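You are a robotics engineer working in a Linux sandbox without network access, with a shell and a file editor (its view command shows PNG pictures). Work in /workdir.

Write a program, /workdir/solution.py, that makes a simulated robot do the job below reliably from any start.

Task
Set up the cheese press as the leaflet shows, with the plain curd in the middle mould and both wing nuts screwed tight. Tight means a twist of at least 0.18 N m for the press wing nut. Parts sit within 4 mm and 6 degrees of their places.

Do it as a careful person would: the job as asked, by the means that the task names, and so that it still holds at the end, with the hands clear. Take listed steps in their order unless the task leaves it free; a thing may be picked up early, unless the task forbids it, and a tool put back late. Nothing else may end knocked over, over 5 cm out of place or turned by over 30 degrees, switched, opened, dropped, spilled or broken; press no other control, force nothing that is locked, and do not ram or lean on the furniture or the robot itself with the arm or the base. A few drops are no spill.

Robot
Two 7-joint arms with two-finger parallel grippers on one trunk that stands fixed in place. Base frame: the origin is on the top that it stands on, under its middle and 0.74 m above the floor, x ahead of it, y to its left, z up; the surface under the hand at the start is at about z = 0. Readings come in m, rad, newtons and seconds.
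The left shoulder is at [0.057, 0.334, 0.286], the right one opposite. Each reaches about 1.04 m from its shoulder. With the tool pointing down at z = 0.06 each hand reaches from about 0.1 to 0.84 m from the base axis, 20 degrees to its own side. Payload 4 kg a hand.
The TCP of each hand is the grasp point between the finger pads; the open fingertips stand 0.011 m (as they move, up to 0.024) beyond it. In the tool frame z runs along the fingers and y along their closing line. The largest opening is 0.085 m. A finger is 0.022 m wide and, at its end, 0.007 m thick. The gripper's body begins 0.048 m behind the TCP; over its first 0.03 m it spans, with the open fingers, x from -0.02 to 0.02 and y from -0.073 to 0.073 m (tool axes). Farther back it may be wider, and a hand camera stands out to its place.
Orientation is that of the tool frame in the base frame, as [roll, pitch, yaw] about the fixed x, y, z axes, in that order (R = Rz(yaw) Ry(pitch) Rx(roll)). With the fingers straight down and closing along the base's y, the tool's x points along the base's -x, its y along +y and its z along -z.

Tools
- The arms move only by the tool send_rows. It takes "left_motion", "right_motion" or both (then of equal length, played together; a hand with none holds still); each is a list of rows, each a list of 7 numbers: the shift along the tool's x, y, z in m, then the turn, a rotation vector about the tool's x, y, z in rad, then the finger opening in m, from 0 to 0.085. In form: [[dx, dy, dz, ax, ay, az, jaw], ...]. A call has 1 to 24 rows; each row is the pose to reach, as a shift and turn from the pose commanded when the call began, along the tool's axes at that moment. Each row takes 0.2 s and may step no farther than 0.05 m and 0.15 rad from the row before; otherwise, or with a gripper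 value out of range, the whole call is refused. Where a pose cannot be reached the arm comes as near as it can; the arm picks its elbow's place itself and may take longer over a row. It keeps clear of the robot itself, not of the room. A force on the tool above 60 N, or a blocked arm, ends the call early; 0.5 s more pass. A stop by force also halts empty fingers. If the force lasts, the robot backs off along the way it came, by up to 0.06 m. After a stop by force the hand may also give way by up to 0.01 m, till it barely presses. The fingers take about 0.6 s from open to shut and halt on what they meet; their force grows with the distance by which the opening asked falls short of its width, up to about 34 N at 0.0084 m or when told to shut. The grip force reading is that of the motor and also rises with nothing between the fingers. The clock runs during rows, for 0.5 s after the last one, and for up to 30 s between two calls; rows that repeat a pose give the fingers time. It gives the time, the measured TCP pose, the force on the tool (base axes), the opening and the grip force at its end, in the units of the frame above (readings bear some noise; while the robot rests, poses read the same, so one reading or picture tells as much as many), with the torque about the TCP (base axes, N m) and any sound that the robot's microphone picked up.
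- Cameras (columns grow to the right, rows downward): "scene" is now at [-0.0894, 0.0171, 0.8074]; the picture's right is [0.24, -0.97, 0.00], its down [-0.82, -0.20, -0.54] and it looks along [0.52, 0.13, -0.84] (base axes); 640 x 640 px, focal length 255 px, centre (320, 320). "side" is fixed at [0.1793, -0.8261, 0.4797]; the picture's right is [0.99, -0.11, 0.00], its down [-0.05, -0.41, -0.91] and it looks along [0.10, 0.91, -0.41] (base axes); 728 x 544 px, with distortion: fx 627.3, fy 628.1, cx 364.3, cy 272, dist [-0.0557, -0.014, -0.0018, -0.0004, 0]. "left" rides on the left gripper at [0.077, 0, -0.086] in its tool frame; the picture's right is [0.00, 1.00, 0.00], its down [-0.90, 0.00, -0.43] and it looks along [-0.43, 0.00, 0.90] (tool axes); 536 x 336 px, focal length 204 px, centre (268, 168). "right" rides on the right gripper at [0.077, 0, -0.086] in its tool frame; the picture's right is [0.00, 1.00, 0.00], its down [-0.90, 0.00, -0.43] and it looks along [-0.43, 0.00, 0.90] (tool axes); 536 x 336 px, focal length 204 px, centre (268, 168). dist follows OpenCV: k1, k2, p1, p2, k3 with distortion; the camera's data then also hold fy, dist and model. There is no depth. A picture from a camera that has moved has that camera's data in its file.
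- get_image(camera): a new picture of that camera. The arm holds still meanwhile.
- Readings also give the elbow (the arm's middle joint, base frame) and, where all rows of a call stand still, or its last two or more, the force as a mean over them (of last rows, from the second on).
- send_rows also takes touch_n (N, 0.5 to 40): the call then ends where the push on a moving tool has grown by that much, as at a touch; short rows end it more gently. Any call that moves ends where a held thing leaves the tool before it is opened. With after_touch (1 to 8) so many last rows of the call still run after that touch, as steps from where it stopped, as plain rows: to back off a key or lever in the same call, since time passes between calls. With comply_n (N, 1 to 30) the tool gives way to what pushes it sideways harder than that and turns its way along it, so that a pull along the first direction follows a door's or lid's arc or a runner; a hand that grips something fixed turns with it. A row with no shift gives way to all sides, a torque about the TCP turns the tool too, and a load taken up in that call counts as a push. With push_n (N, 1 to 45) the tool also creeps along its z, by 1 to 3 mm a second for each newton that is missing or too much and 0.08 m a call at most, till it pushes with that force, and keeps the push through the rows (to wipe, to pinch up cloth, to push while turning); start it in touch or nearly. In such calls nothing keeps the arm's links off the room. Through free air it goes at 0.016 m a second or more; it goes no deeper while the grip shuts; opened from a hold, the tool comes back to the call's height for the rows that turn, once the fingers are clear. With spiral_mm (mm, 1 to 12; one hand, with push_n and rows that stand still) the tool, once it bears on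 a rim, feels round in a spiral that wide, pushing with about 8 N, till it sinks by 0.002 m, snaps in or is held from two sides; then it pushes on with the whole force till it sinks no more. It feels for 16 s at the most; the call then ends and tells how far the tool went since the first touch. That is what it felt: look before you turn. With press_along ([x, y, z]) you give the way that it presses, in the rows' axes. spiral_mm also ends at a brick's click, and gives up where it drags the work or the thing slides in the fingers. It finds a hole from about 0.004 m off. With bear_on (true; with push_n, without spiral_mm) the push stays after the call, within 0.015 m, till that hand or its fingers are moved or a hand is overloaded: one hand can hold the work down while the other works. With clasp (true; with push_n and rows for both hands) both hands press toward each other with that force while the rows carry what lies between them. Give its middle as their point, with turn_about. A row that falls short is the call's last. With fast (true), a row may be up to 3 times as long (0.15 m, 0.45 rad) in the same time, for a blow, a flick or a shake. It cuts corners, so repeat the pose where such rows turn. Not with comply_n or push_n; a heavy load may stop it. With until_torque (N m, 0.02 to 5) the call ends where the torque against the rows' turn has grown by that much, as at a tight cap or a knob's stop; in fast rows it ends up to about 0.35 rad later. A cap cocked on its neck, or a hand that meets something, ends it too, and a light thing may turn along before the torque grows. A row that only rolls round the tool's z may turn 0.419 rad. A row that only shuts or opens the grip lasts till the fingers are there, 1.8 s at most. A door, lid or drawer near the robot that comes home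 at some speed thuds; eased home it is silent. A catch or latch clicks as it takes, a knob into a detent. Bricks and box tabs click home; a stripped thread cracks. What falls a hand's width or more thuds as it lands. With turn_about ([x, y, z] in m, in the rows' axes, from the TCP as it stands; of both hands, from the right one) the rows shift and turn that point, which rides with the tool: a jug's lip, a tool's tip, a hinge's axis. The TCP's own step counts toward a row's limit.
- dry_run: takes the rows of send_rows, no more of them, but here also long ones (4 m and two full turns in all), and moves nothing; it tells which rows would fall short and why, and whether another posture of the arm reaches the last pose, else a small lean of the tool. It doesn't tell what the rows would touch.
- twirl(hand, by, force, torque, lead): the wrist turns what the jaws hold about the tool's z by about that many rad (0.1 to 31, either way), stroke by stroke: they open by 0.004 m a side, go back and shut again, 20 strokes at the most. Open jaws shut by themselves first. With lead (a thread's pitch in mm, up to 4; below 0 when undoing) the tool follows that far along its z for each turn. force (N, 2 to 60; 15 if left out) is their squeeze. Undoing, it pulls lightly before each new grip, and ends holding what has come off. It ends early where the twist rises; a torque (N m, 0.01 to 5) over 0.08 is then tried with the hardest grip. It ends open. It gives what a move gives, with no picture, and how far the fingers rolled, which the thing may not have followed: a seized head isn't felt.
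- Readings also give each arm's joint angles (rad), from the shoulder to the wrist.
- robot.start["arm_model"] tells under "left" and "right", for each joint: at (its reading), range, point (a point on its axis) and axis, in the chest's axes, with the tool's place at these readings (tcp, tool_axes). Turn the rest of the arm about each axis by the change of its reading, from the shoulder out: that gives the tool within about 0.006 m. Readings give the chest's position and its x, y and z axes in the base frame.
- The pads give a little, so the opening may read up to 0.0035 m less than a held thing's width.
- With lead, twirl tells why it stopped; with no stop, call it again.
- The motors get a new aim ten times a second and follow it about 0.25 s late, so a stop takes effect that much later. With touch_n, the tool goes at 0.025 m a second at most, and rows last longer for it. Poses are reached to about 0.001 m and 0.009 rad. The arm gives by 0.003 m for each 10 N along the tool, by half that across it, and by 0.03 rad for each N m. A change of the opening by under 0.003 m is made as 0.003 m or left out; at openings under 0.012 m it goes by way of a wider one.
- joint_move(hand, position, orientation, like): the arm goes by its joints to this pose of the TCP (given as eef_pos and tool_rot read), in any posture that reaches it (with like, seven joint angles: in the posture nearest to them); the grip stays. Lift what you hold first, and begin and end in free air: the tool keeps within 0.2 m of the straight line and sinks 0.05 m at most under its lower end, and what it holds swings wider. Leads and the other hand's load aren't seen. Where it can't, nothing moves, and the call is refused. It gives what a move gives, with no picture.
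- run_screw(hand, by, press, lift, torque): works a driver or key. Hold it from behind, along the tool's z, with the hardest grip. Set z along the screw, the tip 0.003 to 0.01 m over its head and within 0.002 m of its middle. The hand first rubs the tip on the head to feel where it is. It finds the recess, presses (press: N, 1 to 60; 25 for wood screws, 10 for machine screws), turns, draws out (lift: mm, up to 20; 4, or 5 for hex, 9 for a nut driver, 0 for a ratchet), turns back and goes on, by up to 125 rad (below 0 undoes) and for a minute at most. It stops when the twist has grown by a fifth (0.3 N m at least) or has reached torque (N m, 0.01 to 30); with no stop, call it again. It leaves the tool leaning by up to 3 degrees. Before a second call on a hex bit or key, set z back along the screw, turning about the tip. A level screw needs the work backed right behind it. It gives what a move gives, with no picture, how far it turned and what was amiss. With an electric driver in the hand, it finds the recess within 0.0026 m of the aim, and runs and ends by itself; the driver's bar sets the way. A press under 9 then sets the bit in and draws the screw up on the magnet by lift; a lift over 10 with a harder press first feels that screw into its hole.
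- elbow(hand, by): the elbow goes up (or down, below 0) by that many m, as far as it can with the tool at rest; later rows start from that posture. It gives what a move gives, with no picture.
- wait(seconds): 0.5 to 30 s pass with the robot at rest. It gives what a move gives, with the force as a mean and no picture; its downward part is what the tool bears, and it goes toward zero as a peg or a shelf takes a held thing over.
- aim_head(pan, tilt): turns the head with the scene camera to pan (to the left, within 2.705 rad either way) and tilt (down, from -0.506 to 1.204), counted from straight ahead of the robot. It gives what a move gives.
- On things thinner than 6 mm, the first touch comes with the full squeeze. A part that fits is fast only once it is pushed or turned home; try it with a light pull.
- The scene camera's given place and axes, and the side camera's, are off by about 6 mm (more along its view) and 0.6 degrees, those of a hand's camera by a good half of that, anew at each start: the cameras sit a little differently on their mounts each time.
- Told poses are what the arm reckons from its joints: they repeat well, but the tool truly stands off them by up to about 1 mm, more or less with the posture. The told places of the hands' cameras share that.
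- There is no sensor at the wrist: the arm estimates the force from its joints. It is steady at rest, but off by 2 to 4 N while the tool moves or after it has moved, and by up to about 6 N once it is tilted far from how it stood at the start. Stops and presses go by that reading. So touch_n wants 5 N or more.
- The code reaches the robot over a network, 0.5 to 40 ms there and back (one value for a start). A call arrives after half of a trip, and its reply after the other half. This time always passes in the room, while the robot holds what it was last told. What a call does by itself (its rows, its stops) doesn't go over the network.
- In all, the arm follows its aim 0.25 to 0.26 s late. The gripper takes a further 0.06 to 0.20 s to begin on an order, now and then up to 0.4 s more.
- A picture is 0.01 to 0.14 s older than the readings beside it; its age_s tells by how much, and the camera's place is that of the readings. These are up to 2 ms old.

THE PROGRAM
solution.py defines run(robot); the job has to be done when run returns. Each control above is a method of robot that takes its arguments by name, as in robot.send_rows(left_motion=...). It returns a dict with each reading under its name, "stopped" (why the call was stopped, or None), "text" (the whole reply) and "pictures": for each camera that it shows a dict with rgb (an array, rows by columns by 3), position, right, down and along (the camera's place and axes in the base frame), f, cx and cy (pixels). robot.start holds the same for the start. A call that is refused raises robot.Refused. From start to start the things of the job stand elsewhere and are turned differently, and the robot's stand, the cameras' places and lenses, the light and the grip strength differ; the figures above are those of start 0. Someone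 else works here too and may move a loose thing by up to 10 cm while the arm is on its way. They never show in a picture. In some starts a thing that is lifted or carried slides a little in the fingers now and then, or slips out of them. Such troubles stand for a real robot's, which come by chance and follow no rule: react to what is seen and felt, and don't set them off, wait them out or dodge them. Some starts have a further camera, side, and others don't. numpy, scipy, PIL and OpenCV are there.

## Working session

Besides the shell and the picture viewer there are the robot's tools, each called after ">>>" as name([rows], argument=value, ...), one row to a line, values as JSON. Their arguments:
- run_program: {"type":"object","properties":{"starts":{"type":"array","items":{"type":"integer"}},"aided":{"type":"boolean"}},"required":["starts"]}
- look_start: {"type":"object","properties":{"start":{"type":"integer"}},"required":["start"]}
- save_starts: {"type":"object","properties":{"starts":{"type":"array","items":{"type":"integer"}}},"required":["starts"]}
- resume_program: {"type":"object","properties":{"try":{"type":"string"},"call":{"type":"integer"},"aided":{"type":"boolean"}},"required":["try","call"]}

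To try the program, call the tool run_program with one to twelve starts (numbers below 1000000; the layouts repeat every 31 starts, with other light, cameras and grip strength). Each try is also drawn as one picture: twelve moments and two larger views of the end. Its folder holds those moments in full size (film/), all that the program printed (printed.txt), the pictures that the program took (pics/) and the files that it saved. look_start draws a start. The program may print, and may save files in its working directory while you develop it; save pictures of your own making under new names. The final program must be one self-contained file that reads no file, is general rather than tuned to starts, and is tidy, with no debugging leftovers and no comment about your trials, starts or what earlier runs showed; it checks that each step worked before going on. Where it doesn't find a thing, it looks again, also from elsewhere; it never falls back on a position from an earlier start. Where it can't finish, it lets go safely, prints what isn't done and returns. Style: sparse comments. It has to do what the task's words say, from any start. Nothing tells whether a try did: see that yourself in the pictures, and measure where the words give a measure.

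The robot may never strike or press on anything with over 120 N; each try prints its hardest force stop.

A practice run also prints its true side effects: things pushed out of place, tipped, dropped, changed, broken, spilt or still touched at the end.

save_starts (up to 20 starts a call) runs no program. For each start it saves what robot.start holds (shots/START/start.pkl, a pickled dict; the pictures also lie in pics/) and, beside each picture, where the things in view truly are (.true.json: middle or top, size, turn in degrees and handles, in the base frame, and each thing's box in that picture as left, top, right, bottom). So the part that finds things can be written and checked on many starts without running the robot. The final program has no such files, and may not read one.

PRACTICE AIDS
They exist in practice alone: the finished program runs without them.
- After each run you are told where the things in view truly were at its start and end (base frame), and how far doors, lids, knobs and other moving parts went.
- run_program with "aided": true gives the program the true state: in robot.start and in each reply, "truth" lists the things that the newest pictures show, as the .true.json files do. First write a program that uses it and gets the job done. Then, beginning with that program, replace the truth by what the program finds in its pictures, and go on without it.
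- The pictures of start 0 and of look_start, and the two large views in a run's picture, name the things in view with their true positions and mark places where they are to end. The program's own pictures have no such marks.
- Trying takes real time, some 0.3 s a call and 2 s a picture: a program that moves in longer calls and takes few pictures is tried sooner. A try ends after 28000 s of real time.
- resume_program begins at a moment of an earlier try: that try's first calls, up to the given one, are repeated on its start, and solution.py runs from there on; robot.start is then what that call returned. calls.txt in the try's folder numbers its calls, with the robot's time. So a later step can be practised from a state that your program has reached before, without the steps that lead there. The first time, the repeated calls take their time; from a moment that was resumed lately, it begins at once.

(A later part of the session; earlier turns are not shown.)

```bash
cd /workdir; cat dev/p5_arm.py dev/p15_grip.py dev/p3_parts.py dev/x_dev.py
```

```text
# ---------------------------------------------------------------- the arms

SHOULDER, UPPER_ARM, FOREARM, WRIST = np.array([0.06, 0.33, 0.2858]), 0.4208, 0.3143, 0.3095
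LIMITS = np.array([3.054, 2.2, 3.054, 2.53, 3.054, 2.04, 3.054])


def down(yaw, lean=0.0):
    """Fingers down. At yaw 0 the camera is on the robot's side; a lean brings it over the fingertips."""
    return turn(yaw * Z) @ turn(lean * Y) @ np.diag([-1.0, 1, -1])


def between(a, b, shares, laps=0):
    """Poses on the straight way from a to b, with whole extra laps about the upright."""
    q = Rotation.from_matrix(b.R @ a.R.T).as_quat()
    twist = wrap(2 * np.arctan2(q[2], q[3])) + 2 * np.pi * laps
    swing = turn_of(turn(-twist * Z) @ b.R @ a.R.T)
    return [Pose(a.p + t * (b.p - a.p), turn(t * twist * Z) @ turn(t * swing) @ a.R) for t in shares]


class Arm:
    def __init__(self, robot, name):
        self.robot, self.name, self.side = robot, name, 1 if name == 'left' else -1
        self.shoulder = SHOULDER * (1, self.side, 1)
        self.home = Pose((0.33, 0.56 * self.side, 0.34), down(80 * DEG * self.side))
        self.mount, self.white, self.jaw, self.aim = CAMERA, np.zeros(3), OPEN, Pose()
        self.held, self.grip = None, None
        self.read(robot.start)

    def read(self, reply):
        def value(key):
            return np.array(reply[f'{self.name}_{key}'], float)
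        self.tool = Pose(value('eef_pos'), Rotation.from_euler('xyz', value('tool_rot')).as_matrix())
        self.force, self.torque, self.joints = value('force'), value('ft_torque'), value('joint angles')
        self.width, self.squeeze, self.elbow = float(value('grip_width')), float(value('finger_force')), value('elbow')
        # The arm rests within half a step of what it was told, so the aim is kept unless the reading rules it out.
        off, twist = self.aim.p - self.tool.p, turn_of(self.aim.R @ self.tool.R.T)
        known = np.linalg.norm(off) < 2.5 * MM and np.linalg.norm(twist) < DEG
        self.aim = self.tool.turned(known * twist.clip(-0.3 * DEG, 0.3 * DEG)) + known * off.clip(-0.55 * MM, 0.55 * MM)
        return reply.get('stopped')

    def posture(self, tool, swivel=0.3):
        """Joint angles for a tool pose, with the elbow up and a little outward."""
        v = tool(-WRIST * Z) - self.shoulder
        span, u = np.linalg.norm(v).clip(0.15, UPPER_ARM + FOREARM - 1e-4), unit(v)
        up = turn(-self.side * swivel * u) @ unit(Z - u[2] * u)
        along = (UPPER_ARM ** 2 - FOREARM ** 2 + span ** 2) / (2 * span * UPPER_ARM)
        upper, hinge = along * u + np.sqrt(1 - along ** 2) * up, np.cross(up, u)
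        frame = np.stack([np.cross(hinge, upper), hinge, upper], 1)
        bend = np.arccos((span ** 2 - UPPER_ARM ** 2 - FOREARM ** 2) / (2 * UPPER_ARM * FOREARM))
        wrist = (frame @ turn(bend * Y)).T @ tool.R @ np.diag([-1.0, -1, 1])
        first, last = (Rotation.from_matrix(m).as_euler('ZYZ') for m in (frame, wrist))
        return np.r_[first, bend, last] * (-self.side, 1, self.side, 1, self.side, 1, self.side)

    def ease(self, tool):
        """The least angle that a joint has left before its stop or before the arm is straight."""
        q = self.posture(tool)
        return min((LIMITS - np.abs(q) - (0, 0, 0, -0.1, 0, 0, 0.4)).min(), q[3] - 0.35, q[5] - 0.1)

    def laps(self, a, b, roll):
        """The way round from a to b that keeps the last joint, now at roll, within its range."""
        def worst(laps):
            q = np.unwrap([self.posture(p)[6] for p in between(a, b, np.linspace(0, 1, 9), laps)])
            return abs(q[-1] + 2 * np.pi * np.round((roll - q[0]) / (2 * np.pi)))
        return min((0, 1, -1), key=worst)

    def way(self, a, b, step, turn_step, laps=0, gentle=False):
        fine = between(a, b, (0, 0.1), laps)
        size = max(np.linalg.norm(b.p - a.p) / step, 10 * np.linalg.norm(turn_of(fine[1].R @ fine[0].R.T)) / turn_step)
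        if not gentle or size < 1:
            count = max(1, int(np.ceil(size)))
            return between(a, b, np.arange(1, count + 1) / count, laps)
        steps = np.r_[0.3, 0.65, np.ones(max(0, int(np.ceil(size - 1.9)))), 0.65, 0.3]
        return between(a, b, np.cumsum(steps) / steps.sum(), laps)

    def rows(self, poses, start, jaw):
        return {f'{self.name}_motion': [[*(start.inv * p).p.tolist(), *turn_of(start.R.T @ p.R).tolist(), float(jaw)] for p in poses]}

    def send(self, poses, jaw=None, **options):
        """Returns whether a touch or a twist that was asked for ended the call."""
        self.jaw = self.jaw if jaw is None else float(np.clip(jaw, 0, OPEN))
        try:
            reply = self.robot.send_rows(**self.rows(poses, self.aim, self.jaw), **options)
        except self.robot.Refused as refusal:
            raise Trouble(refusal)
        self.aim = poses[-1]
        stopped = self.read(reply)
        if stopped and 'asked' not in stopped: note('   stop', stopped[:150], self.force, self.torque)  #D
        if stopped and not (options and 'asked' in stopped):
            raise (Slip if 'left the tool' in stopped else Trouble)(stopped)
        if not stopped and (np.linalg.norm(self.tool.p - poses[-1].p) > 0.012 or np.linalg.norm(self.tool.R - poses[-1].R) > 0.1):
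            note('   short', (self.tool.p - poses[-1].p) / MM, turn_of(self.tool.R @ poses[-1].R.T) / DEG, poses[-1].p, self.joints)  #D
            raise Trouble(f'the {self.name} hand fell short')
        return bool(stopped)

    def follow(self, poses, jaw=None, **options):
        return any(self.send(poses[k:k + 22], jaw, **options) for k in range(0, len(poses), 22))

    def go(self, target, jaw=None, step=0.045, laps=0):
        self.follow(self.way(self.aim, target, step, 0.14, laps, True), jaw)

    def rise(self, height):
        self.go(self.aim + Z * height)

    def roll(self, angle, step, about=None, **options):
        """Turns clockwise, seen from above."""
        angles = np.linspace(0, angle, int(np.ceil(abs(angle) / step)) + 1)[1:]
        return self.follow([self.aim * Pose(R=turn(a * Z)) if about is None else self.aim.turned(-a * Z, about) for a in angles], **options)

    def settle(self, target, points, within):
        """Comes at the target anew from above until the points (tool frame) stand right, seen from above."""
        self.go(target)
        for k in range(14):
            if np.linalg.norm((self.tool(points) - target(points))[:, :2], axis=1).max() < within * (1 + k / 10):
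                break
            away = turn(k * 2.4 * Z) @ (2.5 * MM, 0, 2 * MM)
            self.send([target.turned(10 * away * (1, 1, (-1) ** k)) + away, target])
        note('   settle', k, (self.tool(points) - target(points)).ravel() / MM)  #D

    def feel(self, target, speed=0.02, force=7):
        """Moves until it touches something; returns whether it did."""
        return self.follow(self.way(self.aim, target, speed * 0.2, 0.03), touch_n=force)

    def set_jaw(self, jaw):
        self.send([self.aim], jaw)

    def grasp(self, jaw):
        try:
            self.set_jaw(jaw)
        except Slip:
            self.set_jaw(jaw)

    def reaches(self, target):
        reply = self.robot.dry_run(**self.rows(self.way(self.aim, target, 0.02, 0.2)[:24], self.aim, self.jaw))
        if reply.get(f'{self.name} hand would fall short'): note('  dry', reply['text'][:200])  #D
        return not reply.get(f'{self.name} hand would fall short')

    @property
    def wound_up(self):
        wrist = unit(self.tool(-WRIST * Z) - self.shoulder)
        outward = self.side * unit(np.cross(Z, wrist)) @ (self.elbow - self.shoulder)
        return self.joints[1] < 0 or self.joints[5] < 0 or outward < -0.08 or abs(self.joints[0]) > 2.2

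    def unwind(self, tool):
        """Goes by its joints to the usual posture; only high above the work."""
        try:
            self.read(self.robot.joint_move(hand=self.name, position=tool.p.tolist(), like=self.posture(tool).tolist(),
                                            orientation=Rotation.from_matrix(tool.R).as_euler('xyz').tolist()))
        except self.robot.Refused:
            self.go(tool, laps=self.laps(self.tool, tool, self.joints[6]))

    def twist(self):
        """The mean reading of the torque that resists a clockwise turn."""
        readings = []
        for _ in range(3):
            self.read(self.robot.wait(seconds=0.5))
            readings.append(self.torque[2])
        note('     twist', np.array(readings))  #D
        return np.mean(readings)

    def look(self):
        self.read(self.robot.wait(seconds=0.5))
        picture = self.robot.get_image(camera=self.name)['pictures'][self.name]
        picture['n'] = count_picture()  #D
        return View(picture, self.tool, min(self.width, OPEN), self.mount, self.white)


# ---------------------------------------------------------------- the gripper (tool frame)

OPEN = 0.085
CAMERA = Pose((0.0767, 0, -0.086), turn(-0.44481 * Y) @ turn(90 * DEG * Z))


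def tip(jaw):
    """How far the fingertips stand beyond the TCP."""
    return np.sqrt(0.055 ** 2 - (jaw / 2 - 0.0062) ** 2) - 0.0305


def pad(jaw, side, grow=0.0):
    y, z = jaw / 2 / MM, tip(jaw) / MM
    return box(-11 - grow, 11 + grow, side * (y + 0.3 - grow), side * (y + 6.7 + grow), z - 37.5, z + grow)


def linkage(jaw):
    y, z = jaw / 2 / MM, tip(jaw) / MM
    bodies = [box(-19, 19, -22, 22, -70, -50)]
    for s in (1, -1):
        bodies += [Prism([(-8, s * a, b) for a, b in ((y + 6, z - 3), (y + 14, z - 15), (y + 18, z - 40), (y + 6, z - 40))], (16, 0, 0)),
                   Prism([(-20, s * a, b) for a, b in ((y + 1, z - 39), (y + 31, z - 39), (y / 3 + 59, -78), (6, -78))], (40, 0, 0))]
    return bodies


def gripper_outline(jaw):
    return [b.corners for b in linkage(jaw) + [pad(jaw, 1, 1), pad(jaw, -1, 1), box(-40, 40, -60, 60, -80, -70)]]


@functools.lru_cache(maxsize=40)
def gripper_points(jaw):
    """Points all over the hand and wrist, for keeping them clear of things."""
    bodies = linkage(jaw) + [pad(jaw, 1, 0.3), pad(jaw, -1, 0.3), box(62, 92, -14, 14, -104, -73), box(30, 75, -12, 12, -125, -88),
                             box(30, 72, -46, 46, -165, -128)]
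    points = [part[0] for body in bodies for part in body.edges(5 * MM)] + [body.corners for body in bodies]
    rings = [Cylinder.ring(28) * (0.04 if z > -0.09 else 0.05) + z * Z for z in np.arange(-0.075, -0.36, -0.012)]
    return np.vstack(points + rings)


# ---------------------------------------------------------------- the parts

ROD_X, ROD_TOP, FOOT_TOP, BOSS_X = 128, 160.5, 24, 66
BOARD_TOP = 0.008


def rod_holes(r, height):
    return [Cylinder(r, -1, height, s * ROD_X, weights=(0, 0, 2)) for s in (1, -1)]


def rod_end(side):
    return [Cylinder(4, ROD_TOP - 22, ROD_TOP - 0.7, side * ROD_X, weights=(0, 1, 1)),
            Cylinder(3.4, ROD_TOP - 0.7, ROD_TOP, side * ROD_X, weights=(0, 0, 2))]


def bar(width, height):
    return Shape([slab(290, width, 0, height, (0.3, 0.3, 1))], rod_holes(5.15, height))


def ring(outer, inner, height, weights, gap):
    return Shape([Cylinder(outer, 0, height, weights=weights)], [Cylinder(inner, -1, height, weights=(0, 0, 1))], gap)


def wing(side):
    outline = (6.5, 1), (17.2, 6.2), (18.6, 14.6), (16.1, 17.7), (11.6, 16.7), (6.5, 9.7)
    return Prism([(side * x, -1.75, z) for x, z in outline], (0, 3.5, 0), (1, 0.5, 1))


class Kind:
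    """A sort of part; falls are the tilts and spins (degrees) in which it can lie when it doesn't stand."""

    def __init__(self, name, count, shape, tint, falls=()):
        self.name, self.count, self.shape, self.tint, self.falls = name, count, shape, np.array(tint), falls
        self.height, self.long = shape.size[2], shape.size[0] > 0.1
        self.round = abs(shape.size[0] - shape.size[1]) < MM
        self.two_way = falls == ON_SIDE or self.height < 5 * MM or name.endswith('bar')


STEEL = (0.18, 0.16, 0.3)
ON_SIDE = [(90, 0)]
CURD = Shape([Cylinder(21, 2.5, 24.4, weights=(0.5, 1, 1)), Cylinder(2, 0, 26, weights=(0, 0, 0))])
FOOT = Kind('foot', 1, Shape([slab(298.6, 98.6, 0, FOOT_TOP - 0.7, (0.3, 0.3, 1))]
                             + [Cylinder(4, FOOT_TOP, ROD_TOP, s * ROD_X, weights=(0.5, 0.3, 1)) for s in (1, -1)]),
            (0.21, 0.10, 0.1))
PAN = Kind('whey pan', 1, Shape([slab(210, 62, 0, 11, (0.3, 0.3, 1))]
                                + [box(s * 105, s * 143, -15, 15, 0, 8, (0.3, 0.3, 1)) for s in (1, -1)],
                                [slab(205, 57, 4, 11, (0.2, 0, 0.3))] + rod_holes(5, 8)), STEEL)
PLATE = Kind('draining plate', 1, Shape([slab(200, 52.5, 0, 12, (0.3, 0.3, 1))]
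                                        + [Cylinder(21.5, 12, 16, s * BOSS_X, weights=(0.5, 0, 0.5)) for s in (1, 0, -1)]),
             (-0.24, 0.52, 0.06))
MOULD = Kind('mould', 3, ring(26, 22.75, 43.1, (0.5, 1, 1), 2), (0.18, 0.09, 0.54), ON_SIDE)
CHILLI = Kind('chilli curd', 1, CURD, (0.51, -0.29, 0.28), ON_SIDE)
PLAIN = Kind('plain curd', 1, CURD, (0.26, -0.06, 0.4), ON_SIDE)
HERB = Kind('herb curd', 1, CURD, (0.12, -0.20, 0.38), ON_SIDE)
FOLLOWER = Kind('follower', 3, Shape([Cylinder(21.85, 0, 11.2, weights=(0.5, 1, 1)), Cylinder(9.75, 11.2, 31.3, weights=(0.3, 1, 1))]),
                (0.46, -0.31, 0.19), [(120, 0), (180, 0)])
WOOD_BAR = Kind('wooden bar', 1, bar(30, 14), (0.44, -0.26, 0.31))
RED_BAR = Kind('red bar', 1, bar(24, 8), (1.0, 0.14, 0.0))
SPRING = Kind('spring', 2, ring(8.05, 5.2, 24, (0.5, 1, 1), 1), STEEL, ON_SIDE)
WASHER = Kind('washer', 2, ring(12, 4.45, 2.6, (0.3, 0.3, 1), 1), (0.45, -0.69, -0.09))
NUT = Kind('wing nut', 2, Shape([Cylinder(7.2, 0, 10.7, weights=(0.5, 0.5, 1)), wing(1), wing(-1)],
                                [Cylinder(4.1, -1, 10.7, weights=(0, 0, 1))], 1), STEEL, [(90, 17), (90, -17), (128, 0)])
KINDS = [FOOT, PAN, PLATE, WOOD_BAR, RED_BAR, MOULD, CHILLI, PLAIN, HERB, FOLLOWER, WASHER, SPRING, NUT]

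CURDS, SMALL_STEEL = (CHILLI, PLAIN, HERB), (SPRING, NUT)

# The width between the pads, then the ways to hold it, best first: the lean of the tool (degrees), the height of the
# fingertips over the part's underside and their distance from its middle toward the camera (mm).
HOLDS = {PAN: (62, [(25, 1.2, 15)]),
         PLATE: (52.5, [(0, 6, 0), (15, 4.5, 0), (-15, 4.5, 0)]),
         MOULD: (52, [(15, 20, 0), (0, 22, 0), (-20, 20, 0), (30, 20, 0)]),
         FOLLOWER: (20, [(15, 15, 0), (0, 16, 0), (-20, 15, 0), (30, 15, 0)]),
         SPRING: (16.5, [(20, 7, 0), (0, 10.5, 0), (-20, 7, 0), (35, 6, 0)]),
         WASHER: (24, [(0, -1.5, 0), (15, -4, 0), (-15, -4, 0), (0, 0.6, 0)]),
         NUT: (15, [(0, 1.5, 0)])}
HOLDS.update({curd: (42, [(0, 13, 0), (15, 11, 0), (-15, 11, 0), (30, 9, 0)]) for curd in CURDS})
HOLDS.update({kind: (width, [(lean, z, aside) for z in (low, 1.2) for lean, aside in ((15, 24), (30, 8), (0, 36))])
              for kind, width, low in ((WOOD_BAR, 30, -3), (RED_BAR, 24, -5))})


import pickle, time, traceback, gzip
RESUME = None
np.set_printoptions(precision=2, suppress=True, linewidth=250)
_D = dict(n=0, snaps=[], log=None, calls=0, t=0)
def note(*a):
    if _D['log'] is None: _D['log'] = open('log.txt', 'w')
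    print('%4d' % _D['calls'], *a, file=_D['log'], flush=True)
def count_picture():
    _D['n'] += 1
    return _D['n'] - 1
def _shape(s):
    for k in KINDS:
        if k.shape is s: return k.name
    return [(type(b).__name__, b.__dict__) for b in s.solids]
def snap(name, views, items):
    for v in views:
        _D['snaps'].append(dict(name=name, call=_D['calls'], n=v.picture['n'], tool=(v.tool.p, v.tool.R), cam=(v.pose.p, v.pose.R), jaw=v.jaw, white=v.white,
                                items=[(_shape(s), p.p, p.R) for s, p in items]))
def checkpoint(job, goal=None):
    th = lambda t: (t.kind.name, t.pose.p, t.pose.R, t.score)
    pp = lambda p: None if p is None else (p.p, p.R)
    room = {k: v for k, v in job.room.__dict__.items() if k in ('back', 'off_cloth', 'open')}
    room['off_cloth'] = room['off_cloth'].astype(np.float16)
    bodies = dict(board=job.room.board.__dict__, leaflet=job.room.leaflet.__dict__, stands=[b.__dict__ for b in job.room.stands])
    d = dict(loose=[th(t) for t in job.loose], fitted=[th(t) for t in job.fitted], room=room, bodies=bodies, goal=pp(goal), vacant=[(k.name, p.p, p.R) for k, p in job.vacant], turners=[a.name for a in job.turners],
             arms=[(pp(a.mount), a.white, a.jaw, job.loose.index(a.held) if a.held else None, pp(a.grip)) for a in job.arms])
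    gzip.open('state%d.pkl' % _D['calls'], 'wb').write(pickle.dumps(d))
def _mk(cls, dd):
    b = object.__new__(cls); b.__dict__.update(dd); return b
def restore(job, path=None):
    path = path or RESUME
    if not path: return False
    d = pickle.loads(gzip.open('/workdir/runs/' + path).read()); by = {k.name: k for k in KINDS}
    th = lambda t: Thing(by[t[0]], Pose(t[1], t[2]), t[3])
    job.loose, job.fitted = [th(t) for t in d['loose']], [th(t) for t in d['fitted']]
    job.foot = job.fitted[0]; job.room = _mk(Room, d['room']); job.room.off_cloth = job.room.off_cloth.astype(np.float32)
    job.room.board, job.room.leaflet = _mk(Prism, d['bodies']['board']), _mk(Prism, d['bodies']['leaflet'])
    job.room.stands = [_mk(Cylinder, b) for b in d['bodies']['stands']]
    for a, (m, w, jaw, held, grip) in zip(job.arms, d['arms']):
        a.mount, a.white, a.jaw, a.held, a.grip = Pose(*m), w, jaw, None if held is None else job.loose[held], grip and Pose(*grip)
    job.vacant = [(by[k], Pose(p, R)) for k, p, R in d.get('vacant', [])]; job.turners = [job.arms[n == 'right'] for n in d.get('turners', [])]
    job.goal = d['goal'] and Pose(*d['goal'])
    _D['calls'] = int(path.split('state')[1].split('.')[0])
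    return True
class _Spy:
    def __init__(s, r): s.r = r; s.start = r.start; s.Refused = r.Refused
    def __getattr__(s, k):
        def f(**kw):
            r = getattr(s.r, k)(**kw); _D['calls'] += 1
            _D['t'] = r.get('time_s', _D['t'])
            if r.get('sound') or r.get('sounds') or ' heard' in r.get('text', ''): note('   SOUND', r.get('sound') or r.get('sounds') or r['text'][r['text'].find('heard') - 30:][:140])
            return r
        return f
_run = run
def run(robot):
    try:
        _run(_Spy(robot))
    except SystemExit: pass
    except Exception:
        note(traceback.format_exc()); print(traceback.format_exc()[-300:])
    finally:
        note('end t', _D['t']); pickle.dump(_D['snaps'], open('snaps.pkl', 'wb'))
```

```bash
cd /workdir; ./lg 3 "== chilli" 70; ./lg 17 "== drain" 40
```

```text
 239 == chilli curd [0. 0. 4.]
 239   plan right cost 2.0 lean 0 [0.62 2.17 0.51 1.29] [0.75 1.58 0.9  1.16]
 245   seen chilli curd 0.92 moved [ 0.83 -0.63 -1.76] z 8.0 tilt 0.1
 245   there 0.81
 250   there 0.80
 252   grip 37.6 [-0.27  0.43  0.83] F 3.6
 264   in hand 0.54 0.72 [ 0.06  0.01  0.73 -1.48] [  7.55  -0.    -1.95 -23.31] w 37.6
 264   seat [-0.4  -0.36  0.06] -0.00 support [0.87 0.88 0.78]
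 266    settle 1 [ 0.15 -0.08 -0.25  0.15 -0.08 -0.25]
 267   enter False [-0.21  0.23 34.67] depth 39.0 release 35.0 [-0.3 -0.4 -1.2]
 267   down [-0.21  0.23 34.67] [-0.3 -0.4 -1.2]
 275   placed [-0.39  0.52 -1.01] yaw 0.00 tilt 0.3 judge 0.69
 275 == plain curd [0. 0. 4.]
 275   plan right cost 2.0 lean 0 [ 0.64  2.12  0.53 -1.55] [ 0.67  1.77  0.8  -1.69]
 284   seen plain curd 0.90 moved [ 1.18 -0.58  1.61] z 8.1 tilt 0.1
 284   there 0.77
 289   there 0.74
 291   grip 37.6 [0.33 0.04 0.51] F 3.2
 303   in hand 0.52 0.70 [-0.23 -0.01  0.26  0.72] [  7.93  -0.01  -3.02 -23.01] w 37.6
 303   seat [-0.61  0.55  0.05] -0.00 support [0.83 0.86 0.74]
 305    settle 1 [-0.01  0.3   0.19 -0.01  0.3   0.19]
 306   enter False [-0.04 -0.4  36.36] depth 39.0 release 36.5 [-1.  -1.3  0. ]
 306   down [-0.04 -0.4  36.36] [-1.  -1.3  0. ]
 314   placed [ 1.37 -1.01 24.51] yaw -0.00 tilt 0.8 judge 0.66
 314   TROUBLE the plain curd does not sit right [(0.0852, 0.1), (0.0852, 0.0)]
 316   plan right cost 11.9 lean 0 [ 0.64  1.73  0.89 -1.39] [ 0.67  1.77  0.8  -1.43]
 322   seen plain curd 0.60 moved [-0.1   3.87 -3.81] z 73.4 tilt 18.0
 322   there 0.60
 322   TROUBLE the plain curd lies otherwise than it seemed [(0.0852, 0.1), (0.0852, 0.0)]
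 324   plan left cost 9.1 lean 15 [0.72 1.59 1.02 0.73] [0.64 1.9  0.56 1.07]
 332   seen plain curd 0.22 moved [-10.14 -10.14  -7.61] z 65.8 tilt 17.9
 332   there 0.19
 332   TROUBLE the plain curd is no longer there [(0.0852, 0.1), (0.0852, 0.0)]
 359 stock [('wooden ', 312, 269, 25, 0, 0.97), ('red bar', 252, 270, 22, 0, 0.88), ('herb cu', 415, -209, 23, 0, 0.85), ('washer', 256, -254, 18, 0, 0.8), ('washer', 256
 359   shift right cost 7.5 [ 0.53 -0.69  0.06] 15 [ 0.49 -0.69  0.02] 60
 366   seen plain curd 0.11 moved [  1.56  -6.26 -15.21] z 22.2 tilt 89.0
 366   there 0.08
 366   TROUBLE the plain curd is no longer there [(0.0852, 0.1), (0.0852, 0.0)]
 394 stock [('wooden ', 312, 269, 25, 0, 0.97), ('red bar', 252, 270, 22, 0, 0.88), ('herb cu', 415, -209, 23, 0, 0.85), ('washer', 256, -254, 18, 0, 0.8), ('washer', 256
 394   shift right cost 9.0 [ 0.1  -0.71  0.05] 15 [0.48 0.27 0.03] 60
 402   seen plain curd 0.20 moved [ -9.65   8.29 -11.95] z 21.1 tilt 85.0
 402   there 0.19
 402   TROUBLE the plain curd is no longer there [(0.0852, 0.0), (0.0852, 0.0)]
 431 stock [('wooden ', 312, 269, 25, 0, 0.97), ('red bar', 252, 270, 22, 0, 0.88), ('herb cu', 415, -209, 23, 0, 0.85), ('washer', 256, -254, 18, 0, 0.8), ('washer', 256
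 431   shift right cost 11.6 [ 0.09 -0.71  0.05] 35 [ 0.12 -0.72  0.04] 20
 432    short [145.78 234.14  61.06] [  2.78   1.3  -84.12] [ 0.04 -0.73  0.12] [-1.17  0.87 -1.89  2.53  0.86  1.72  3.06]
 432   TROUBLE the right hand fell short [(0.0852, 0.1), (0.0852, 0.2)]
 434   shift right cost 14.7 [ 0.1  -0.72  0.05] 0 [ 0.12 -0.72  0.04] 20
 441   seen plain curd 0.20 moved [ -0.17  -8.35 -13.58] z 20.3 tilt 89.5
 441   there 0.15
 441   TROUBLE the plain curd is no longer there [(0.0852, 0.1), (0.0852, 0.0)]
 469 stock [('wooden ', 312, 269, 25, 0, 0.97), ('red bar', 252, 270, 22, 0, 0.88), ('herb cu', 415, -209, 23, 0, 0.85), ('washer', 256, -254, 18, 0, 0.8), ('washer', 256
 469   shift right cost 8.9 [ 0.53 -0.69  0.06] 15 [ 0.5  -0.7   0.02] 60
 476   seen plain curd 0.14 moved [ -1.09  -3.64 -17.04] z 20.8 tilt 88.6
 476   there 0.03
 476   TROUBLE the plain curd is no longer there [(0.0852, 0.1), (0.0852, 0.1)]
 504 stock [('wooden ', 312, 269, 25, 0, 0.97), ('red bar', 252, 270, 22, 0, 0.88), ('herb cu', 415, -209, 23, 0, 0.85), ('washer', 256, -254, 18, 0, 0.8), ('washer', 256
 504   shift right cost 12.3 [ 0.52 -0.69  0.06] 15 [ 0.51 -0.7   0.03] 60
 511   seen plain curd 0.03 moved [  1.89   1.38 -21.43] z 16.2 tilt 84.8
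 511   there 0.04
 511   TROUBLE the plain curd is no longer there [(0.0852, 0.0), (0.0852, 0.0)]
 514 end t 726.3
  89 == draining plate [0. 0. 4.]
  89   plan left cost 1.9 lean 0 [0.64 2.18 0.47 1.08] [0.63 2.01 0.63 0.45]
  91    short [  0.19 -30.75  -8.58] [-1.72 -0.93 26.71] [0.33 0.52 0.33] [-1.33  1.14 -2.31  1.78 -2.24 -2.04  3.07]
  91   TROUBLE the left hand fell short [(0.0853, 0.0), (0.0853, 0.0)]
  91   plan left cost 1.9 lean 0 [0.64 2.18 0.47 1.08] [0.63 2.01 0.63 0.45]
  92    short [  0.5 -67.5 -17.7] [-3.92 -1.12 57.91] [0.33 0.56 0.34] [-1.33  1.14 -2.31  1.78 -2.24 -2.04  3.07]
  92   TROUBLE the left hand fell short [(0.0853, 0.0), (0.0853, 0.0)]
  92   plan left cost 1.9 lean 0 [0.64 2.18 0.47 1.08] [0.63 2.01 0.63 0.45]
  93    short [  0.5 -67.5 -17.6] [-3.88 -1.22 57.46] [0.33 0.56 0.34] [-1.33  1.14 -2.31  1.78 -2.24 -2.04  3.07]
  93   TROUBLE the left hand fell short [(0.0853, 0.2), (0.0853, 0.0)]
  93   plan left cost 1.9 lean 0 [0.64 2.18 0.47 1.08] [0.63 2.01 0.63 0.45]
  94    short [  0.5 -67.5 -17.7] [-3.92 -1.1  57.46] [0.33 0.56 0.34] [-1.33  1.15 -2.32  1.78 -2.24 -2.05  3.07]
  94   TROUBLE the left hand fell short [(0.0853, 0.2), (0.0853, 0.0)]
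  94   plan left cost 1.9 lean 0 [0.64 2.18 0.47 1.08] [0.63 2.01 0.63 0.45]
  95    short [ -0.5 -68.8 -18.8] [-3.95 -1.56 57.35] [0.33 0.56 0.34] [-1.33  1.15 -2.33  1.79 -2.24 -2.04  3.06]
  95   TROUBLE the left hand fell short [(0.0853, 0.0), (0.0853, 0.0)]
  95   plan left cost 1.9 lean 0 [0.64 2.18 0.47 1.08] [0.63 2.01 0.63 0.45]
  96    short [ -0.3 -68.5 -18.7] [-4.03 -1.7  56.96] [0.33 0.56 0.34] [-1.33  1.15 -2.33  1.79 -2.24 -2.05  3.07]
  96   TROUBLE the left hand fell short [(0.0853, 0.1), (0.0853, 0.0)]
  96   plan left cost 1.9 lean 0 [0.64 2.18 0.47 1.08] [0.63 2.01 0.63 0.45]
  97    short [  0.  -69.4 -18.7] [-4.03 -1.7  56.96] [0.33 0.56 0.34] [-1.33  1.15 -2.33  1.79 -2.24 -2.04  3.06]
  97   TROUBLE the left hand fell short [(0.0853, 0.1), (0.0853, 0.0)]
  97   plan left cost 1.9 lean 0 [0.64 2.18 0.47 1.08] [0.63 2.01 0.63 0.45]
  98    short [ -0.1 -69.3 -18.6] [-4.03 -1.7  56.96] [0.33 0.56 0.34] [-1.33  1.15 -2.33  1.79 -2.24 -2.04  3.06]
  98   TROUBLE the left hand fell short [(0.0853, 0.0), (0.0853, 0.0)]
  98   plan left cost 1.9 lean 0 [0.64 2.18 0.47 1.08] [0.63 2.01 0.63 0.45]
  99    short [ -0.6 -70.4 -19.6] [-3.84 -1.69 56.62] [0.33 0.56 0.34] [-1.33  1.15 -2.33  1.8  -2.24 -2.04  3.06]
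  99   TROUBLE the left hand fell short [(0.0853, 0.1), (0.0853, 0.0)]
 100    short [ -0.6 -70.4 -19.5] [-3.84 -1.69 56.67] [0.33 0.56 0.34] [-1.33  1.15 -2.33  1.8  -2.24 -2.04  3.06]
 100 end t 185.0
```

```bash
cd /workdir; cat dev/p2_vision.py dev/p4_find.py; cat dev/show.py
```

```text
# ---------------------------------------------------------------- pictures

OPPONENT = np.array([[0.33, 0.34, 0.33], [1.3, -1.3, 0], [0, -1.3, 1.3]], np.float32)
BINS = 8


class View:
    """One picture of a hand's camera, with the pose of its tool."""

    def __init__(self, picture, tool, jaw, mount, white=(0, 0, 0)):
        self.picture, self.rgb, self.tool, self.jaw = picture, np.array(picture['rgb'], np.float32), tool, jaw
        self.f, self.centre = picture['f'], np.array([picture['cx'], picture['cy']])
        self.image, self.responses = cv2.GaussianBlur(self.rgb @ OPPONENT.T, (0, 0), 0.6), {}
        self.set_mount(mount)
        self.set_white(white)

    def set_white(self, white):
        """The tint holds the log ratios red/green and blue/green and the log brightness, less those of white."""
        logs, self.white = np.log(cv2.GaussianBlur(self.rgb, (0, 0), 0.7) + 2), np.array(white, np.float32)
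        self.tint = np.stack([logs[..., 0] - logs[..., 1], logs[..., 2] - logs[..., 1], logs.mean(2)], 2) - self.white

    def set_mount(self, mount):
        self.pose = self.tool * mount
        self.free = np.zeros(self.rgb.shape[:2], np.uint8)
        self.free[3:-3, 3:-3] = 1
        for points in gripper_outline(self.jaw):
            hull = cv2.convexHull(self.pixels(mount.inv(points)).round().astype(np.int32))
            cv2.fillConvexPoly(self.free, hull, 0)

    def in_hand(self):
        """The same picture, placed in the tool's frame."""
        view = copy.copy(self)
        view.pose, view.tool = self.tool.inv * self.pose, Pose()
        return view

    def pixels(self, local):
        return (local[..., :2] / np.maximum(local[..., 2:], 5 * MM) * self.f + self.centre).clip(-4000, 4000)

    def project(self, points):
        return self.pixels(self.pose.inv(points))

    def cells(self, uv):
        height, width = self.free.shape
        return np.rint(uv[..., 1]).astype(int).clip(0, height - 1), np.rint(uv[..., 0]).astype(int).clip(0, width - 1)

    def sees(self, points):
        return self.free[self.cells(self.project(points))] > 0

    def response(self, spread):
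        """How strong an edge each pixel has for each direction of the normal."""
        if spread not in self.responses:
            gx, gy = (cv2.Sobel(self.image, cv2.CV_32F, *d, scale=0.125) for d in ((1, 0), (0, 1)))
            a, b = (cv2.GaussianBlur(m.sum(2), (0, 0), 0.6) for m in (gx * gx - gy * gy, 2 * gx * gy))
            size = np.hypot(a, b) + 1e-6
            strength, maps = size / (size + 12), []
            for angle in np.arange(BINS) * 2 * np.pi / BINS:
                m = strength * ((a * np.float32(np.cos(angle)) + b * np.float32(np.sin(angle))) / size).clip(0) ** 2
                if spread:
                    m = cv2.GaussianBlur(cv2.dilate(m, np.ones((2 * spread + 1,) * 2)), (0, 0), 0.7 * spread)
                maps.append((255 * m).astype(np.uint8))
            self.responses[spread] = np.stack(maps)
        return self.responses[spread]

    def edges(self, shape, pose, screens=(), masked=True):
        """Points (shape frame), pixels, normals and weights of the edges in sight; pose is in the camera's frame."""
        points, tangents, weights = shape.edges(pose.inv.p)
        local = pose(points)
        uv = self.pixels(local)
        seen = (self.free[self.cells(uv)] > 0) if masked else np.all((uv > 3) & (uv < 2 * self.centre - 4), 1)
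        for other, where in screens:
            seen &= ~other.hides((where.inv * self.pose)(local), where.inv(self.pose.p))
        along = self.pixels(pose(points + tangents * shape.gap)) - uv
        length = np.linalg.norm(along, axis=1) + 1e-9
        normals = np.stack([-along[:, 1], along[:, 0]], 1) / length[:, None]
        return points[seen], uv[seen], normals[seen], (weights * length.clip(0, 3) / 3)[seen]

    def nearest_edge(self, uv, normals, reach):
        """Offset along each normal to the most telling edge within reach, and how far it can be trusted."""
        steps = np.arange(-reach - 1, reach + 1.01, 0.25)
        grid = (uv[:, None] + steps[:, None] * normals[:, None]).astype(np.float32)
        profile = cv2.remap(self.image, grid[..., 0], grid[..., 1], cv2.INTER_CUBIC, borderMode=cv2.BORDER_REPLICATE)
        slope, steps = np.linalg.norm(profile[:, 4:] - profile[:, :-4], axis=2), steps[3:-3]
        a, b, c = slope[:, :-2], slope[:, 1:-1], slope[:, 2:]
        merit = ((b >= a) & (b > c)) * b ** 0.7 * np.exp(-(steps / reach) ** 2)
        best = np.arange(len(uv)), merit.argmax(1)
        a, b, c = a[best], b[best], c[best]
        offset = steps[best[1]] + 0.125 * (a - c) / np.minimum(a - 2 * b + c, -1e-6)
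        found = merit[best] > 0
        return np.where(found, offset, 0), found * b * b / (b * b + 40)


def solve(sights, sigma, reaches):
    """Finds the parameters x ~ N(0, sigma) for which the edges of sights(x) lie on those in the pictures."""
    sigma = np.array(sigma, float)
    x = np.zeros(len(sigma))
    for reach in reaches:
        nudged = [sights(x + 1e-5 * e) for e in np.eye(len(x))]
        rows = [np.zeros((0, len(x) + 2))]
        for k, (view, shape, pose, screens, masked) in enumerate(sights(x)):
            points, uv, normals, weights = view.edges(shape, pose, screens, masked)
            if len(points):
                offset, trust = view.nearest_edge(uv, normals, reach)
                slopes = [np.sum((view.pixels(s[k][2](points)) - uv) * normals, 1) / 1e-5 for s in nudged]
                rows.append(np.column_stack(slopes + [offset, weights * trust]))
        rows = np.vstack(rows)
        J, offset, step = rows[:, :-2], rows[:, -2], np.zeros(len(x))
        for scale in (0.6, 0.4, 0.3):
            w = 3 * rows[:, -1] / (1 + ((offset - J @ step) / (scale * reach)) ** 2)
            step = np.linalg.solve(J.T @ (J * w[:, None]) + np.diag(sigma ** -2), J.T @ (w * offset) - x / sigma ** 2)
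        x += step
    return x


def nudge(pose, x, about, axes=np.eye(3)):
    return pose.turned(axes @ x[3:6], pose(about)) + axes @ x[:3]


def fit(shape, pose, views, shift, twist, reaches=(3, 2, 1.5, 1.25), screens=(), axes=np.eye(3), about=None):
    """Refines a pose; shift (mm) and twist (degrees) say how far it may be off along and about the axes."""
    about = shape.middle if about is None else about

    def sights(x):
        moved = nudge(pose, x, about, axes)
        return [(v, shape, v.pose.inv * moved, screens, True) for v in views]
    sigma = np.r_[np.broadcast_to(shift, 3) * MM, np.broadcast_to(twist, 3) * DEG]
    return nudge(pose, solve(sights, sigma, reaches), about, axes)


def scores(shape, pose, views, shifts, spread, screens=(), masked=True, most=90):
    """The share of the shape's edges that the pictures bear out, for each shift of the pose."""
    total, weight = np.zeros(len(shifts)), 0.0
    for view in views:
        local = view.pose.inv * pose
        points, _, normals, weights = view.edges(shape, local, screens, masked)
        every = len(points) // most + 1
        bins = np.rint(np.arctan2(normals[::every, 1], normals[::every, 0]) * BINS / np.pi).astype(int) % BINS
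        cells = view.cells(view.pixels(local(points[::every]) + (shifts @ view.pose.R)[:, None]))
        total += view.response(spread)[(bins,) + cells] @ weights[::every] * every / 255
        weight += weights[::every].sum() * every
    return total / (weight + 3)


def support(shape, pose, views, screens=()):
    return scores(shape, pose, views, np.zeros((1, 3)), 0, screens, most=400)[0]


def lattice(reach, step, axes=(X, Y)):
    ticks = np.arange(-reach, reach + 1e-9, step) * MM
    return np.array(list(itertools.product(ticks, repeat=len(axes)))) @ np.array(axes)


def search(shape, poses, views, shifts, spread=1, screens=(), masked=True):
    """Each pose at its best shift, with its score, the best first."""
    found = []
    for pose in poses:
        s = scores(shape, pose, views, shifts, spread, screens, masked)
        found.append((s.max(), pose + shifts[s.argmax()]))
    return sorted(found, key=lambda f: -f[0])


# ---------------------------------------------------------------- finding the parts

CELL, CORNER, CELLS = 0.002, np.array([-0.08, -0.72]), (720, 350)
TABLE_TINT = np.array([0.01, 0.23, 0.33])


class Thing:
    def __init__(self, kind, pose, score=0.0):
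        self.kind, self.shape, self.pose, self.score = kind, kind.shape, pose, score
        self.inspected, self.misses = False, 0

    @property
    def middle(self):
        return self.pose(self.shape.middle)

    def distance(self, points):
        local = self.pose.inv(points)
        local = local[np.all(np.abs(local - self.shape.middle) < self.shape.size / 2 + 0.03, 1)]
        return min(-depth_in(s, local).max() for s in self.shape.solids) if len(local) else 0.03

    def overlaps(self, other):
        return any(np.mean(a.shape.holds((a.pose.inv * b.pose)(b.shape.core), 2 * MM)) > 0.25 or
                   np.linalg.norm((a.middle - b.middle)[:2]) < 0.4 * min(a.shape.size[:2])
                   for a, b in ((self, other), (other, self)))


def board_white(views):
    """The tint of the green board, by which a camera's colour cast is taken out."""
    tints = np.vstack([(v.tint + v.white)[v.free > 0][::7] for v in views])
    white = np.array([-0.17, -0.15, 0])
    for reach in (0.14, 0.1, 0.07, 0.05):
        white = np.median(tints[np.linalg.norm(tints[:, :2] - white[:2], axis=1) < reach], 0)
    return white


def likeness(tints, tint):
    spread = 0.06 + 0.13 * np.linalg.norm(tint[:2])
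    return np.exp(-0.5 * np.sum(((tints - tint) / (spread, spread, 0.7)) ** 2, -1)).astype(np.float32)


def glitter(view):
    """Fine grey contrast, which marks small steel things."""
    light = view.tint[..., 2]
    grey = np.exp(-np.sum((view.tint[..., :2] - STEEL[:2]) ** 2, 2) / 0.06)
    return np.abs(light - cv2.GaussianBlur(light, (0, 0), 2.5)).clip(0, 0.5) * 3 * grey


def chart(views, images, z):
    """The images laid on the level z and blended, each counting most right under its camera."""
    xs, ys = (CORNER[i] + CELL * np.arange(CELLS[1 - i], dtype=np.float32) for i in (0, 1))
    total, weight = 0, 1e-7
    for view, image in zip(views, images):
        lens = np.array([[view.f, 0, view.centre[0]], [0, view.f, view.centre[1]], [0, 0, 1]])
        H = lens @ view.pose.R.T @ np.stack([CELL * Y, CELL * X, np.r_[CORNER, z] - view.pose.p], 1)
        laid, free = (cv2.warpPerspective(m.astype(np.float32), H, CELLS, flags=cv2.INTER_LINEAR | cv2.WARP_INVERSE_MAP)
                      for m in (image, view.free))
        x, y, height = view.pose.p - z * Z
        w = (free > 0.99) * (1 + ((xs[:, None] - x) ** 2 + (ys - y) ** 2) / height ** 2) ** -4 / height ** 2
        total, weight = total + w * laid, weight + w
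    return (total / (weight + 0.02)).astype(np.float32)


def footprint(shape, yaw):
    """A filter that likes the shape's colour under it and not round it."""
    half = int(np.hypot(*shape.size[:2]) / 2 / CELL) + 6
    ticks = np.arange(-half, half + 1) * CELL
    points = np.stack(np.broadcast_arrays(ticks[:, None], ticks, 0), -1) @ turn(yaw * Z)
    under = np.any([shape.holds(points + z * Z) for z in (1 * MM, 3 * MM)], 0).astype(np.uint8)
    near, far = (cv2.dilate(under, np.ones((n, n))) for n in (5, 11))
    return (under / under.sum() - 0.7 * (far - near) / (far - near).sum()).astype(np.float32)


def cells_of(points):
    return ((points[..., 1::-1] - CORNER[::-1]) / CELL).round().astype(np.int32)


class Room:
    """What stays as it is: the table, the board, the leaflet behind it, the cloth and the robot's own stands."""

    def __init__(self, views):
        green = chart(views, [likeness(v.tint, np.zeros(3)) for v in views], BOARD_TOP) > 0.3
        green = cv2.morphologyEx(green.astype(np.uint8), cv2.MORPH_OPEN, np.ones((5, 5)))
        _, labels, stats, _ = cv2.connectedComponentsWithStats(green)
        large = np.flatnonzero(stats[1:, cv2.CC_STAT_AREA] > 1500) + 1
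        if not len(large):
            raise Trouble('the board is not in sight')
        outline = cv2.boxPoints(cv2.minAreaRect(cv2.findNonZero(np.isin(labels, large).astype(np.uint8))))
        outline = np.c_[outline[:, ::-1] * CELL + CORNER, np.zeros(4)]
        self.board, self.back = Prism(outline / MM, Z * BOARD_TOP / MM), np.sort(outline[:, 0])[2:].mean()
        middle = outline[:, 1].mean() / MM
        self.leaflet = Prism([(self.back / MM + x, middle - 230, z) for x, z in ((8, 0), (200, 0), (200, 300), (55, 300))], Y * 460)
        self.stands = [Cylinder(50, 0, 300), Cylinder(48, 0, 300, 60, 330), Cylinder(48, 0, 300, 60, -330)]
        red = chart(views, [v.tint[..., 0] - v.tint[..., 2].clip(-9, 0) * 0.1 + v.tint[..., 1].clip(-9, 0) > 0.6 for v in views], 0.02) > 0.5
        cloth = cv2.morphologyEx(red.astype(np.uint8), cv2.MORPH_CLOSE, np.ones((5, 5)))
        cloth = cv2.morphologyEx(cloth, cv2.MORPH_OPEN, cv2.getStructuringElement(cv2.MORPH_ELLIPSE, (25, 25)))
        self.off_cloth = (cv2.distanceTransform(1 - cloth, cv2.DIST_L2, 3).clip(0, 99) - cv2.distanceTransform(cloth, cv2.DIST_L2, 3)) * CELL
        self.open = (self.off_cloth > 0.008).astype(np.uint8)
        self.open[cells_of(X * (self.back + 0.012))[1]:, cells_of(Y * (middle - 230) * MM)[0]:cells_of(Y * (middle + 230) * MM)[0]] = 0
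        for stand in self.stands:
            cv2.circle(self.open, cells_of(stand.axis).tolist(), int((stand.r + 0.008) / CELL), 0, -1)

    def level(self, points):
        return BOARD_TOP * (depth_in(self.board, points * (1, 1, 0) + Z * BOARD_TOP / 2) > 0)

    def distance(self, points):
        j, i = cells_of(points).clip(0, np.array(CELLS) - 1).T
        cloth = np.maximum(self.off_cloth[i, j] + 0.4 * (points[:, 2] - 0.03).clip(0), points[:, 2] - 0.11)
        return min(cloth.min(), *(-depth_in(body, points).max() for body in [self.leaflet] + self.stands))


def seeds(kind, views, others, room):
    """Places and yaws where the pictures' colours hint at a part of this kind."""
    small_steel = kind in SMALL_STEEL
    images = [glitter(v) if small_steel else likeness(v.tint, kind.tint) for v in views]
    hints = chart(views, images, BOARD_TOP + min(kind.height * (0.5 if small_steel else 1), 0.043 if kind.round else 0.024))
    for other in others:
        corners = other.pose(other.shape.corners)
        hull = cv2.convexHull(cells_of(corners))
        cv2.polylines(cv2.fillConvexPoly(hints, hull, 0), [hull], True, 0, 5)
    hints *= room.open
    yaws = np.arange(0, 180, 4) * DEG if kind.long else [0.0]
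    maps = np.stack([cv2.filter2D(hints, -1, footprint(WASHER.shape if small_steel else kind.shape, a)) for a in yaws])
    best, found = cv2.GaussianBlur(maps.max(0), (0, 0), 1), []
    while len(found) < (8 if small_steel else kind.count + 2 + 2 * kind.round) and best.max() > 0.015:
        i, j = np.unravel_index(best.argmax(), best.shape)
        found.append((np.r_[CORNER + CELL * np.array([i, j]), 0], yaws[maps[:, i, j].argmax()]))
        cv2.circle(best, (int(j), int(i)), int(0.5 * max(kind.shape.size[0], 0.035) / CELL), 0, -1)
    return found


def standing(kind, yaw):
    if kind.long:
        return [turn((yaw + a * DEG) * Z) for a in (-3, -1.5, 0, 1.5, 3)]
    return [turn((yaw + a * DEG) * Z) for a in range(0, 1 if kind.round else 180, 15)]


def leaning(kind, yaw):
    if kind.long:
        return [turn(yaw * Z) @ turn(a * DEG * axis) for axis, size in ((X, 20), (Y, 3)) for a in (size, -size)]
    return [turn(18 * DEG * axis) @ R for axis in Cylinder.ring(6 if kind.round else 4) for R in standing(kind, yaw)]


def lying(kind, yaw):
    return [turn(a * DEG * Z) @ turn(tilt * DEG * X) @ turn(spin * DEG * Z) for tilt, spin in kind.falls
            for a in range(0, 1 if tilt == 180 else 180 if kind.two_way else 360, 20)]


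def judge(kind, pose, views, screens=()):
    """How well edges and colours agree with a part at this pose."""
    tints = []
    for view in views:
        points = pose(kind.shape.core)
        for other, where in screens:
            points = points[~other.hides(where.inv(points), where.inv(view.pose.p))]
        tints += list(view.tint[view.cells(view.project(points))][view.sees(points)])
    if len(tints) < 25:
        return 0.0
    colour = likeness(np.array(tints), kind.tint).mean()
    return support(kind.shape, pose, views, screens) * (colour + 0.3 * (kind in SMALL_STEEL) + 0.1 * (kind is WASHER)) ** 0.5


def nearest(views, spot):
    return sorted((v for v in views if v.sees(spot)), key=lambda v: np.linalg.norm(v.pose.p - spot))[:4]


def locate(kind, place, yaw, views, reach=9, screens=(), before=None):
    """The pose, standing, leaning or lying near this place, that the pictures bear out best."""
    shape, spot = kind.shape, np.r_[place[:2], max(0.02, place[2])]
    views, best = nearest(views, spot), Thing(kind, Pose(spot))
    if not views:
        return best
    step = np.linalg.norm(views[0].pose.p - spot) / views[0].f * 1.6 / MM
    bottom, tilt = (before(shape.corners)[:, 2].min() / MM, before.tilt) if before else (0, 0)
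    shifts = np.vstack([lattice(reach, step) + z * MM * Z for z in np.array([0, 4, 8, 13, 18]) + (bottom - 8) * (bottom > 24)])
    for turns, bonus, twist in ((standing, 1.1, 0.3), (leaning, 1, 6), (lying, 1, 6)):
        poses = [Pose(np.r_[(place - R @ shape.middle)[:2], -(shape.corners @ R.T)[:, 2].min()], R) for R in turns(kind, yaw)]
        for _, pose in search(shape, poses, views, shifts, 1, screens)[:2]:
            pose = fit(shape, pose, views, 3, (twist, twist, 6), (2, 1.5, 1.25), screens)
            expected = 1 if kind.two_way or abs(pose.tilt - tilt) < 1 else 0.9
            best = max(best, Thing(kind, pose, bonus * expected * judge(kind, pose, views, screens)), key=lambda t: t.score)
    return best


def detect(wanted, views, others, room):
    """Looks for the wanted kinds (one entry a piece) clear of the other things; the large ones come first."""
    wanted, found = list(wanted), []
    for group in ([FOOT], [PAN, PLATE, WOOD_BAR, RED_BAR], [MOULD, *CURDS, FOLLOWER, WASHER], SMALL_STEEL):
        known = others + found
        hopes = [locate(kind, place, yaw, views) for kind in group if kind in wanted for place, yaw in seeds(kind, views, known, room)]
        for thing in sorted(hopes, key=lambda t: -t.score):
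            if thing.kind in wanted and thing.score > 0.25 and not any(thing.overlaps(t) for t in others + found):
                wanted.remove(thing.kind)
                found.append(thing)
    return found


def calibrate(views, foot):
    """A hand camera's mount, from the finger pads and the foot in its pictures."""
    pads = [Shape([pad(views[0].jaw, side)], gap=1) for side in (1, -1)]
    rough = [View(v.picture, Pose(), v.jaw, CAMERA) for v in views]
    shifts = lattice(10, 1, (X, Y, Z))
    mount = CAMERA + -shifts[sum(scores(p, Pose(), rough, shifts, 1, masked=False) for p in pads).argmax()]
    for view in views:
        view.set_mount(mount)
    foot = locate(FOOT, foot.p, foot.yaw, views, 15).pose
    foot = Pose(foot.p, turn(foot.yaw * Z))

    def sights(x):
        eye = nudge(mount.inv, x, np.zeros(3))
        moved = nudge(foot, np.r_[x[6:9], 0, 0, x[9]], np.zeros(3))
        return ([(v, p, eye, (), False) for v in views for p in pads]
                + [(v, FOOT.shape, eye * v.tool.inv * moved + x[10 + 3 * k:13 + 3 * k], (), True) for k, v in enumerate(views)])
    sigma = [2 * MM] * 3 + [0.6 * DEG] * 3 + [4 * MM] * 3 + [DEG] + [0.08 * MM] * 3 * len(views)
    return nudge(mount.inv, solve(sights, sigma, (3, 2.5, 2, 1.5, 1.25)), np.zeros(3)).inv
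# show.py start[,start] pattern [r k cols]
from dev.lib import *
import re
r,k,cols=(list(map(int,sys.argv[3:]))+[50,3,5][len(sys.argv[3:]):])
ims=[]
for st in sys.argv[1].split(','):
    d,S=snaps(st)
    for s in S:
        if re.search(sys.argv[2],'%s %d'%(s['name'],s['call'])):
            v,items=load_snap(d,s); sh,p=items[-1]
            ims.append(overlay(v,items if not os.environ.get('RAW') else [],p(sh.middle) if r else None,r,k,'%s %s %d'%(st[-5:],s['name'],s['call'])))
print(len(ims)); save(grid(ims[:40],cols))
```

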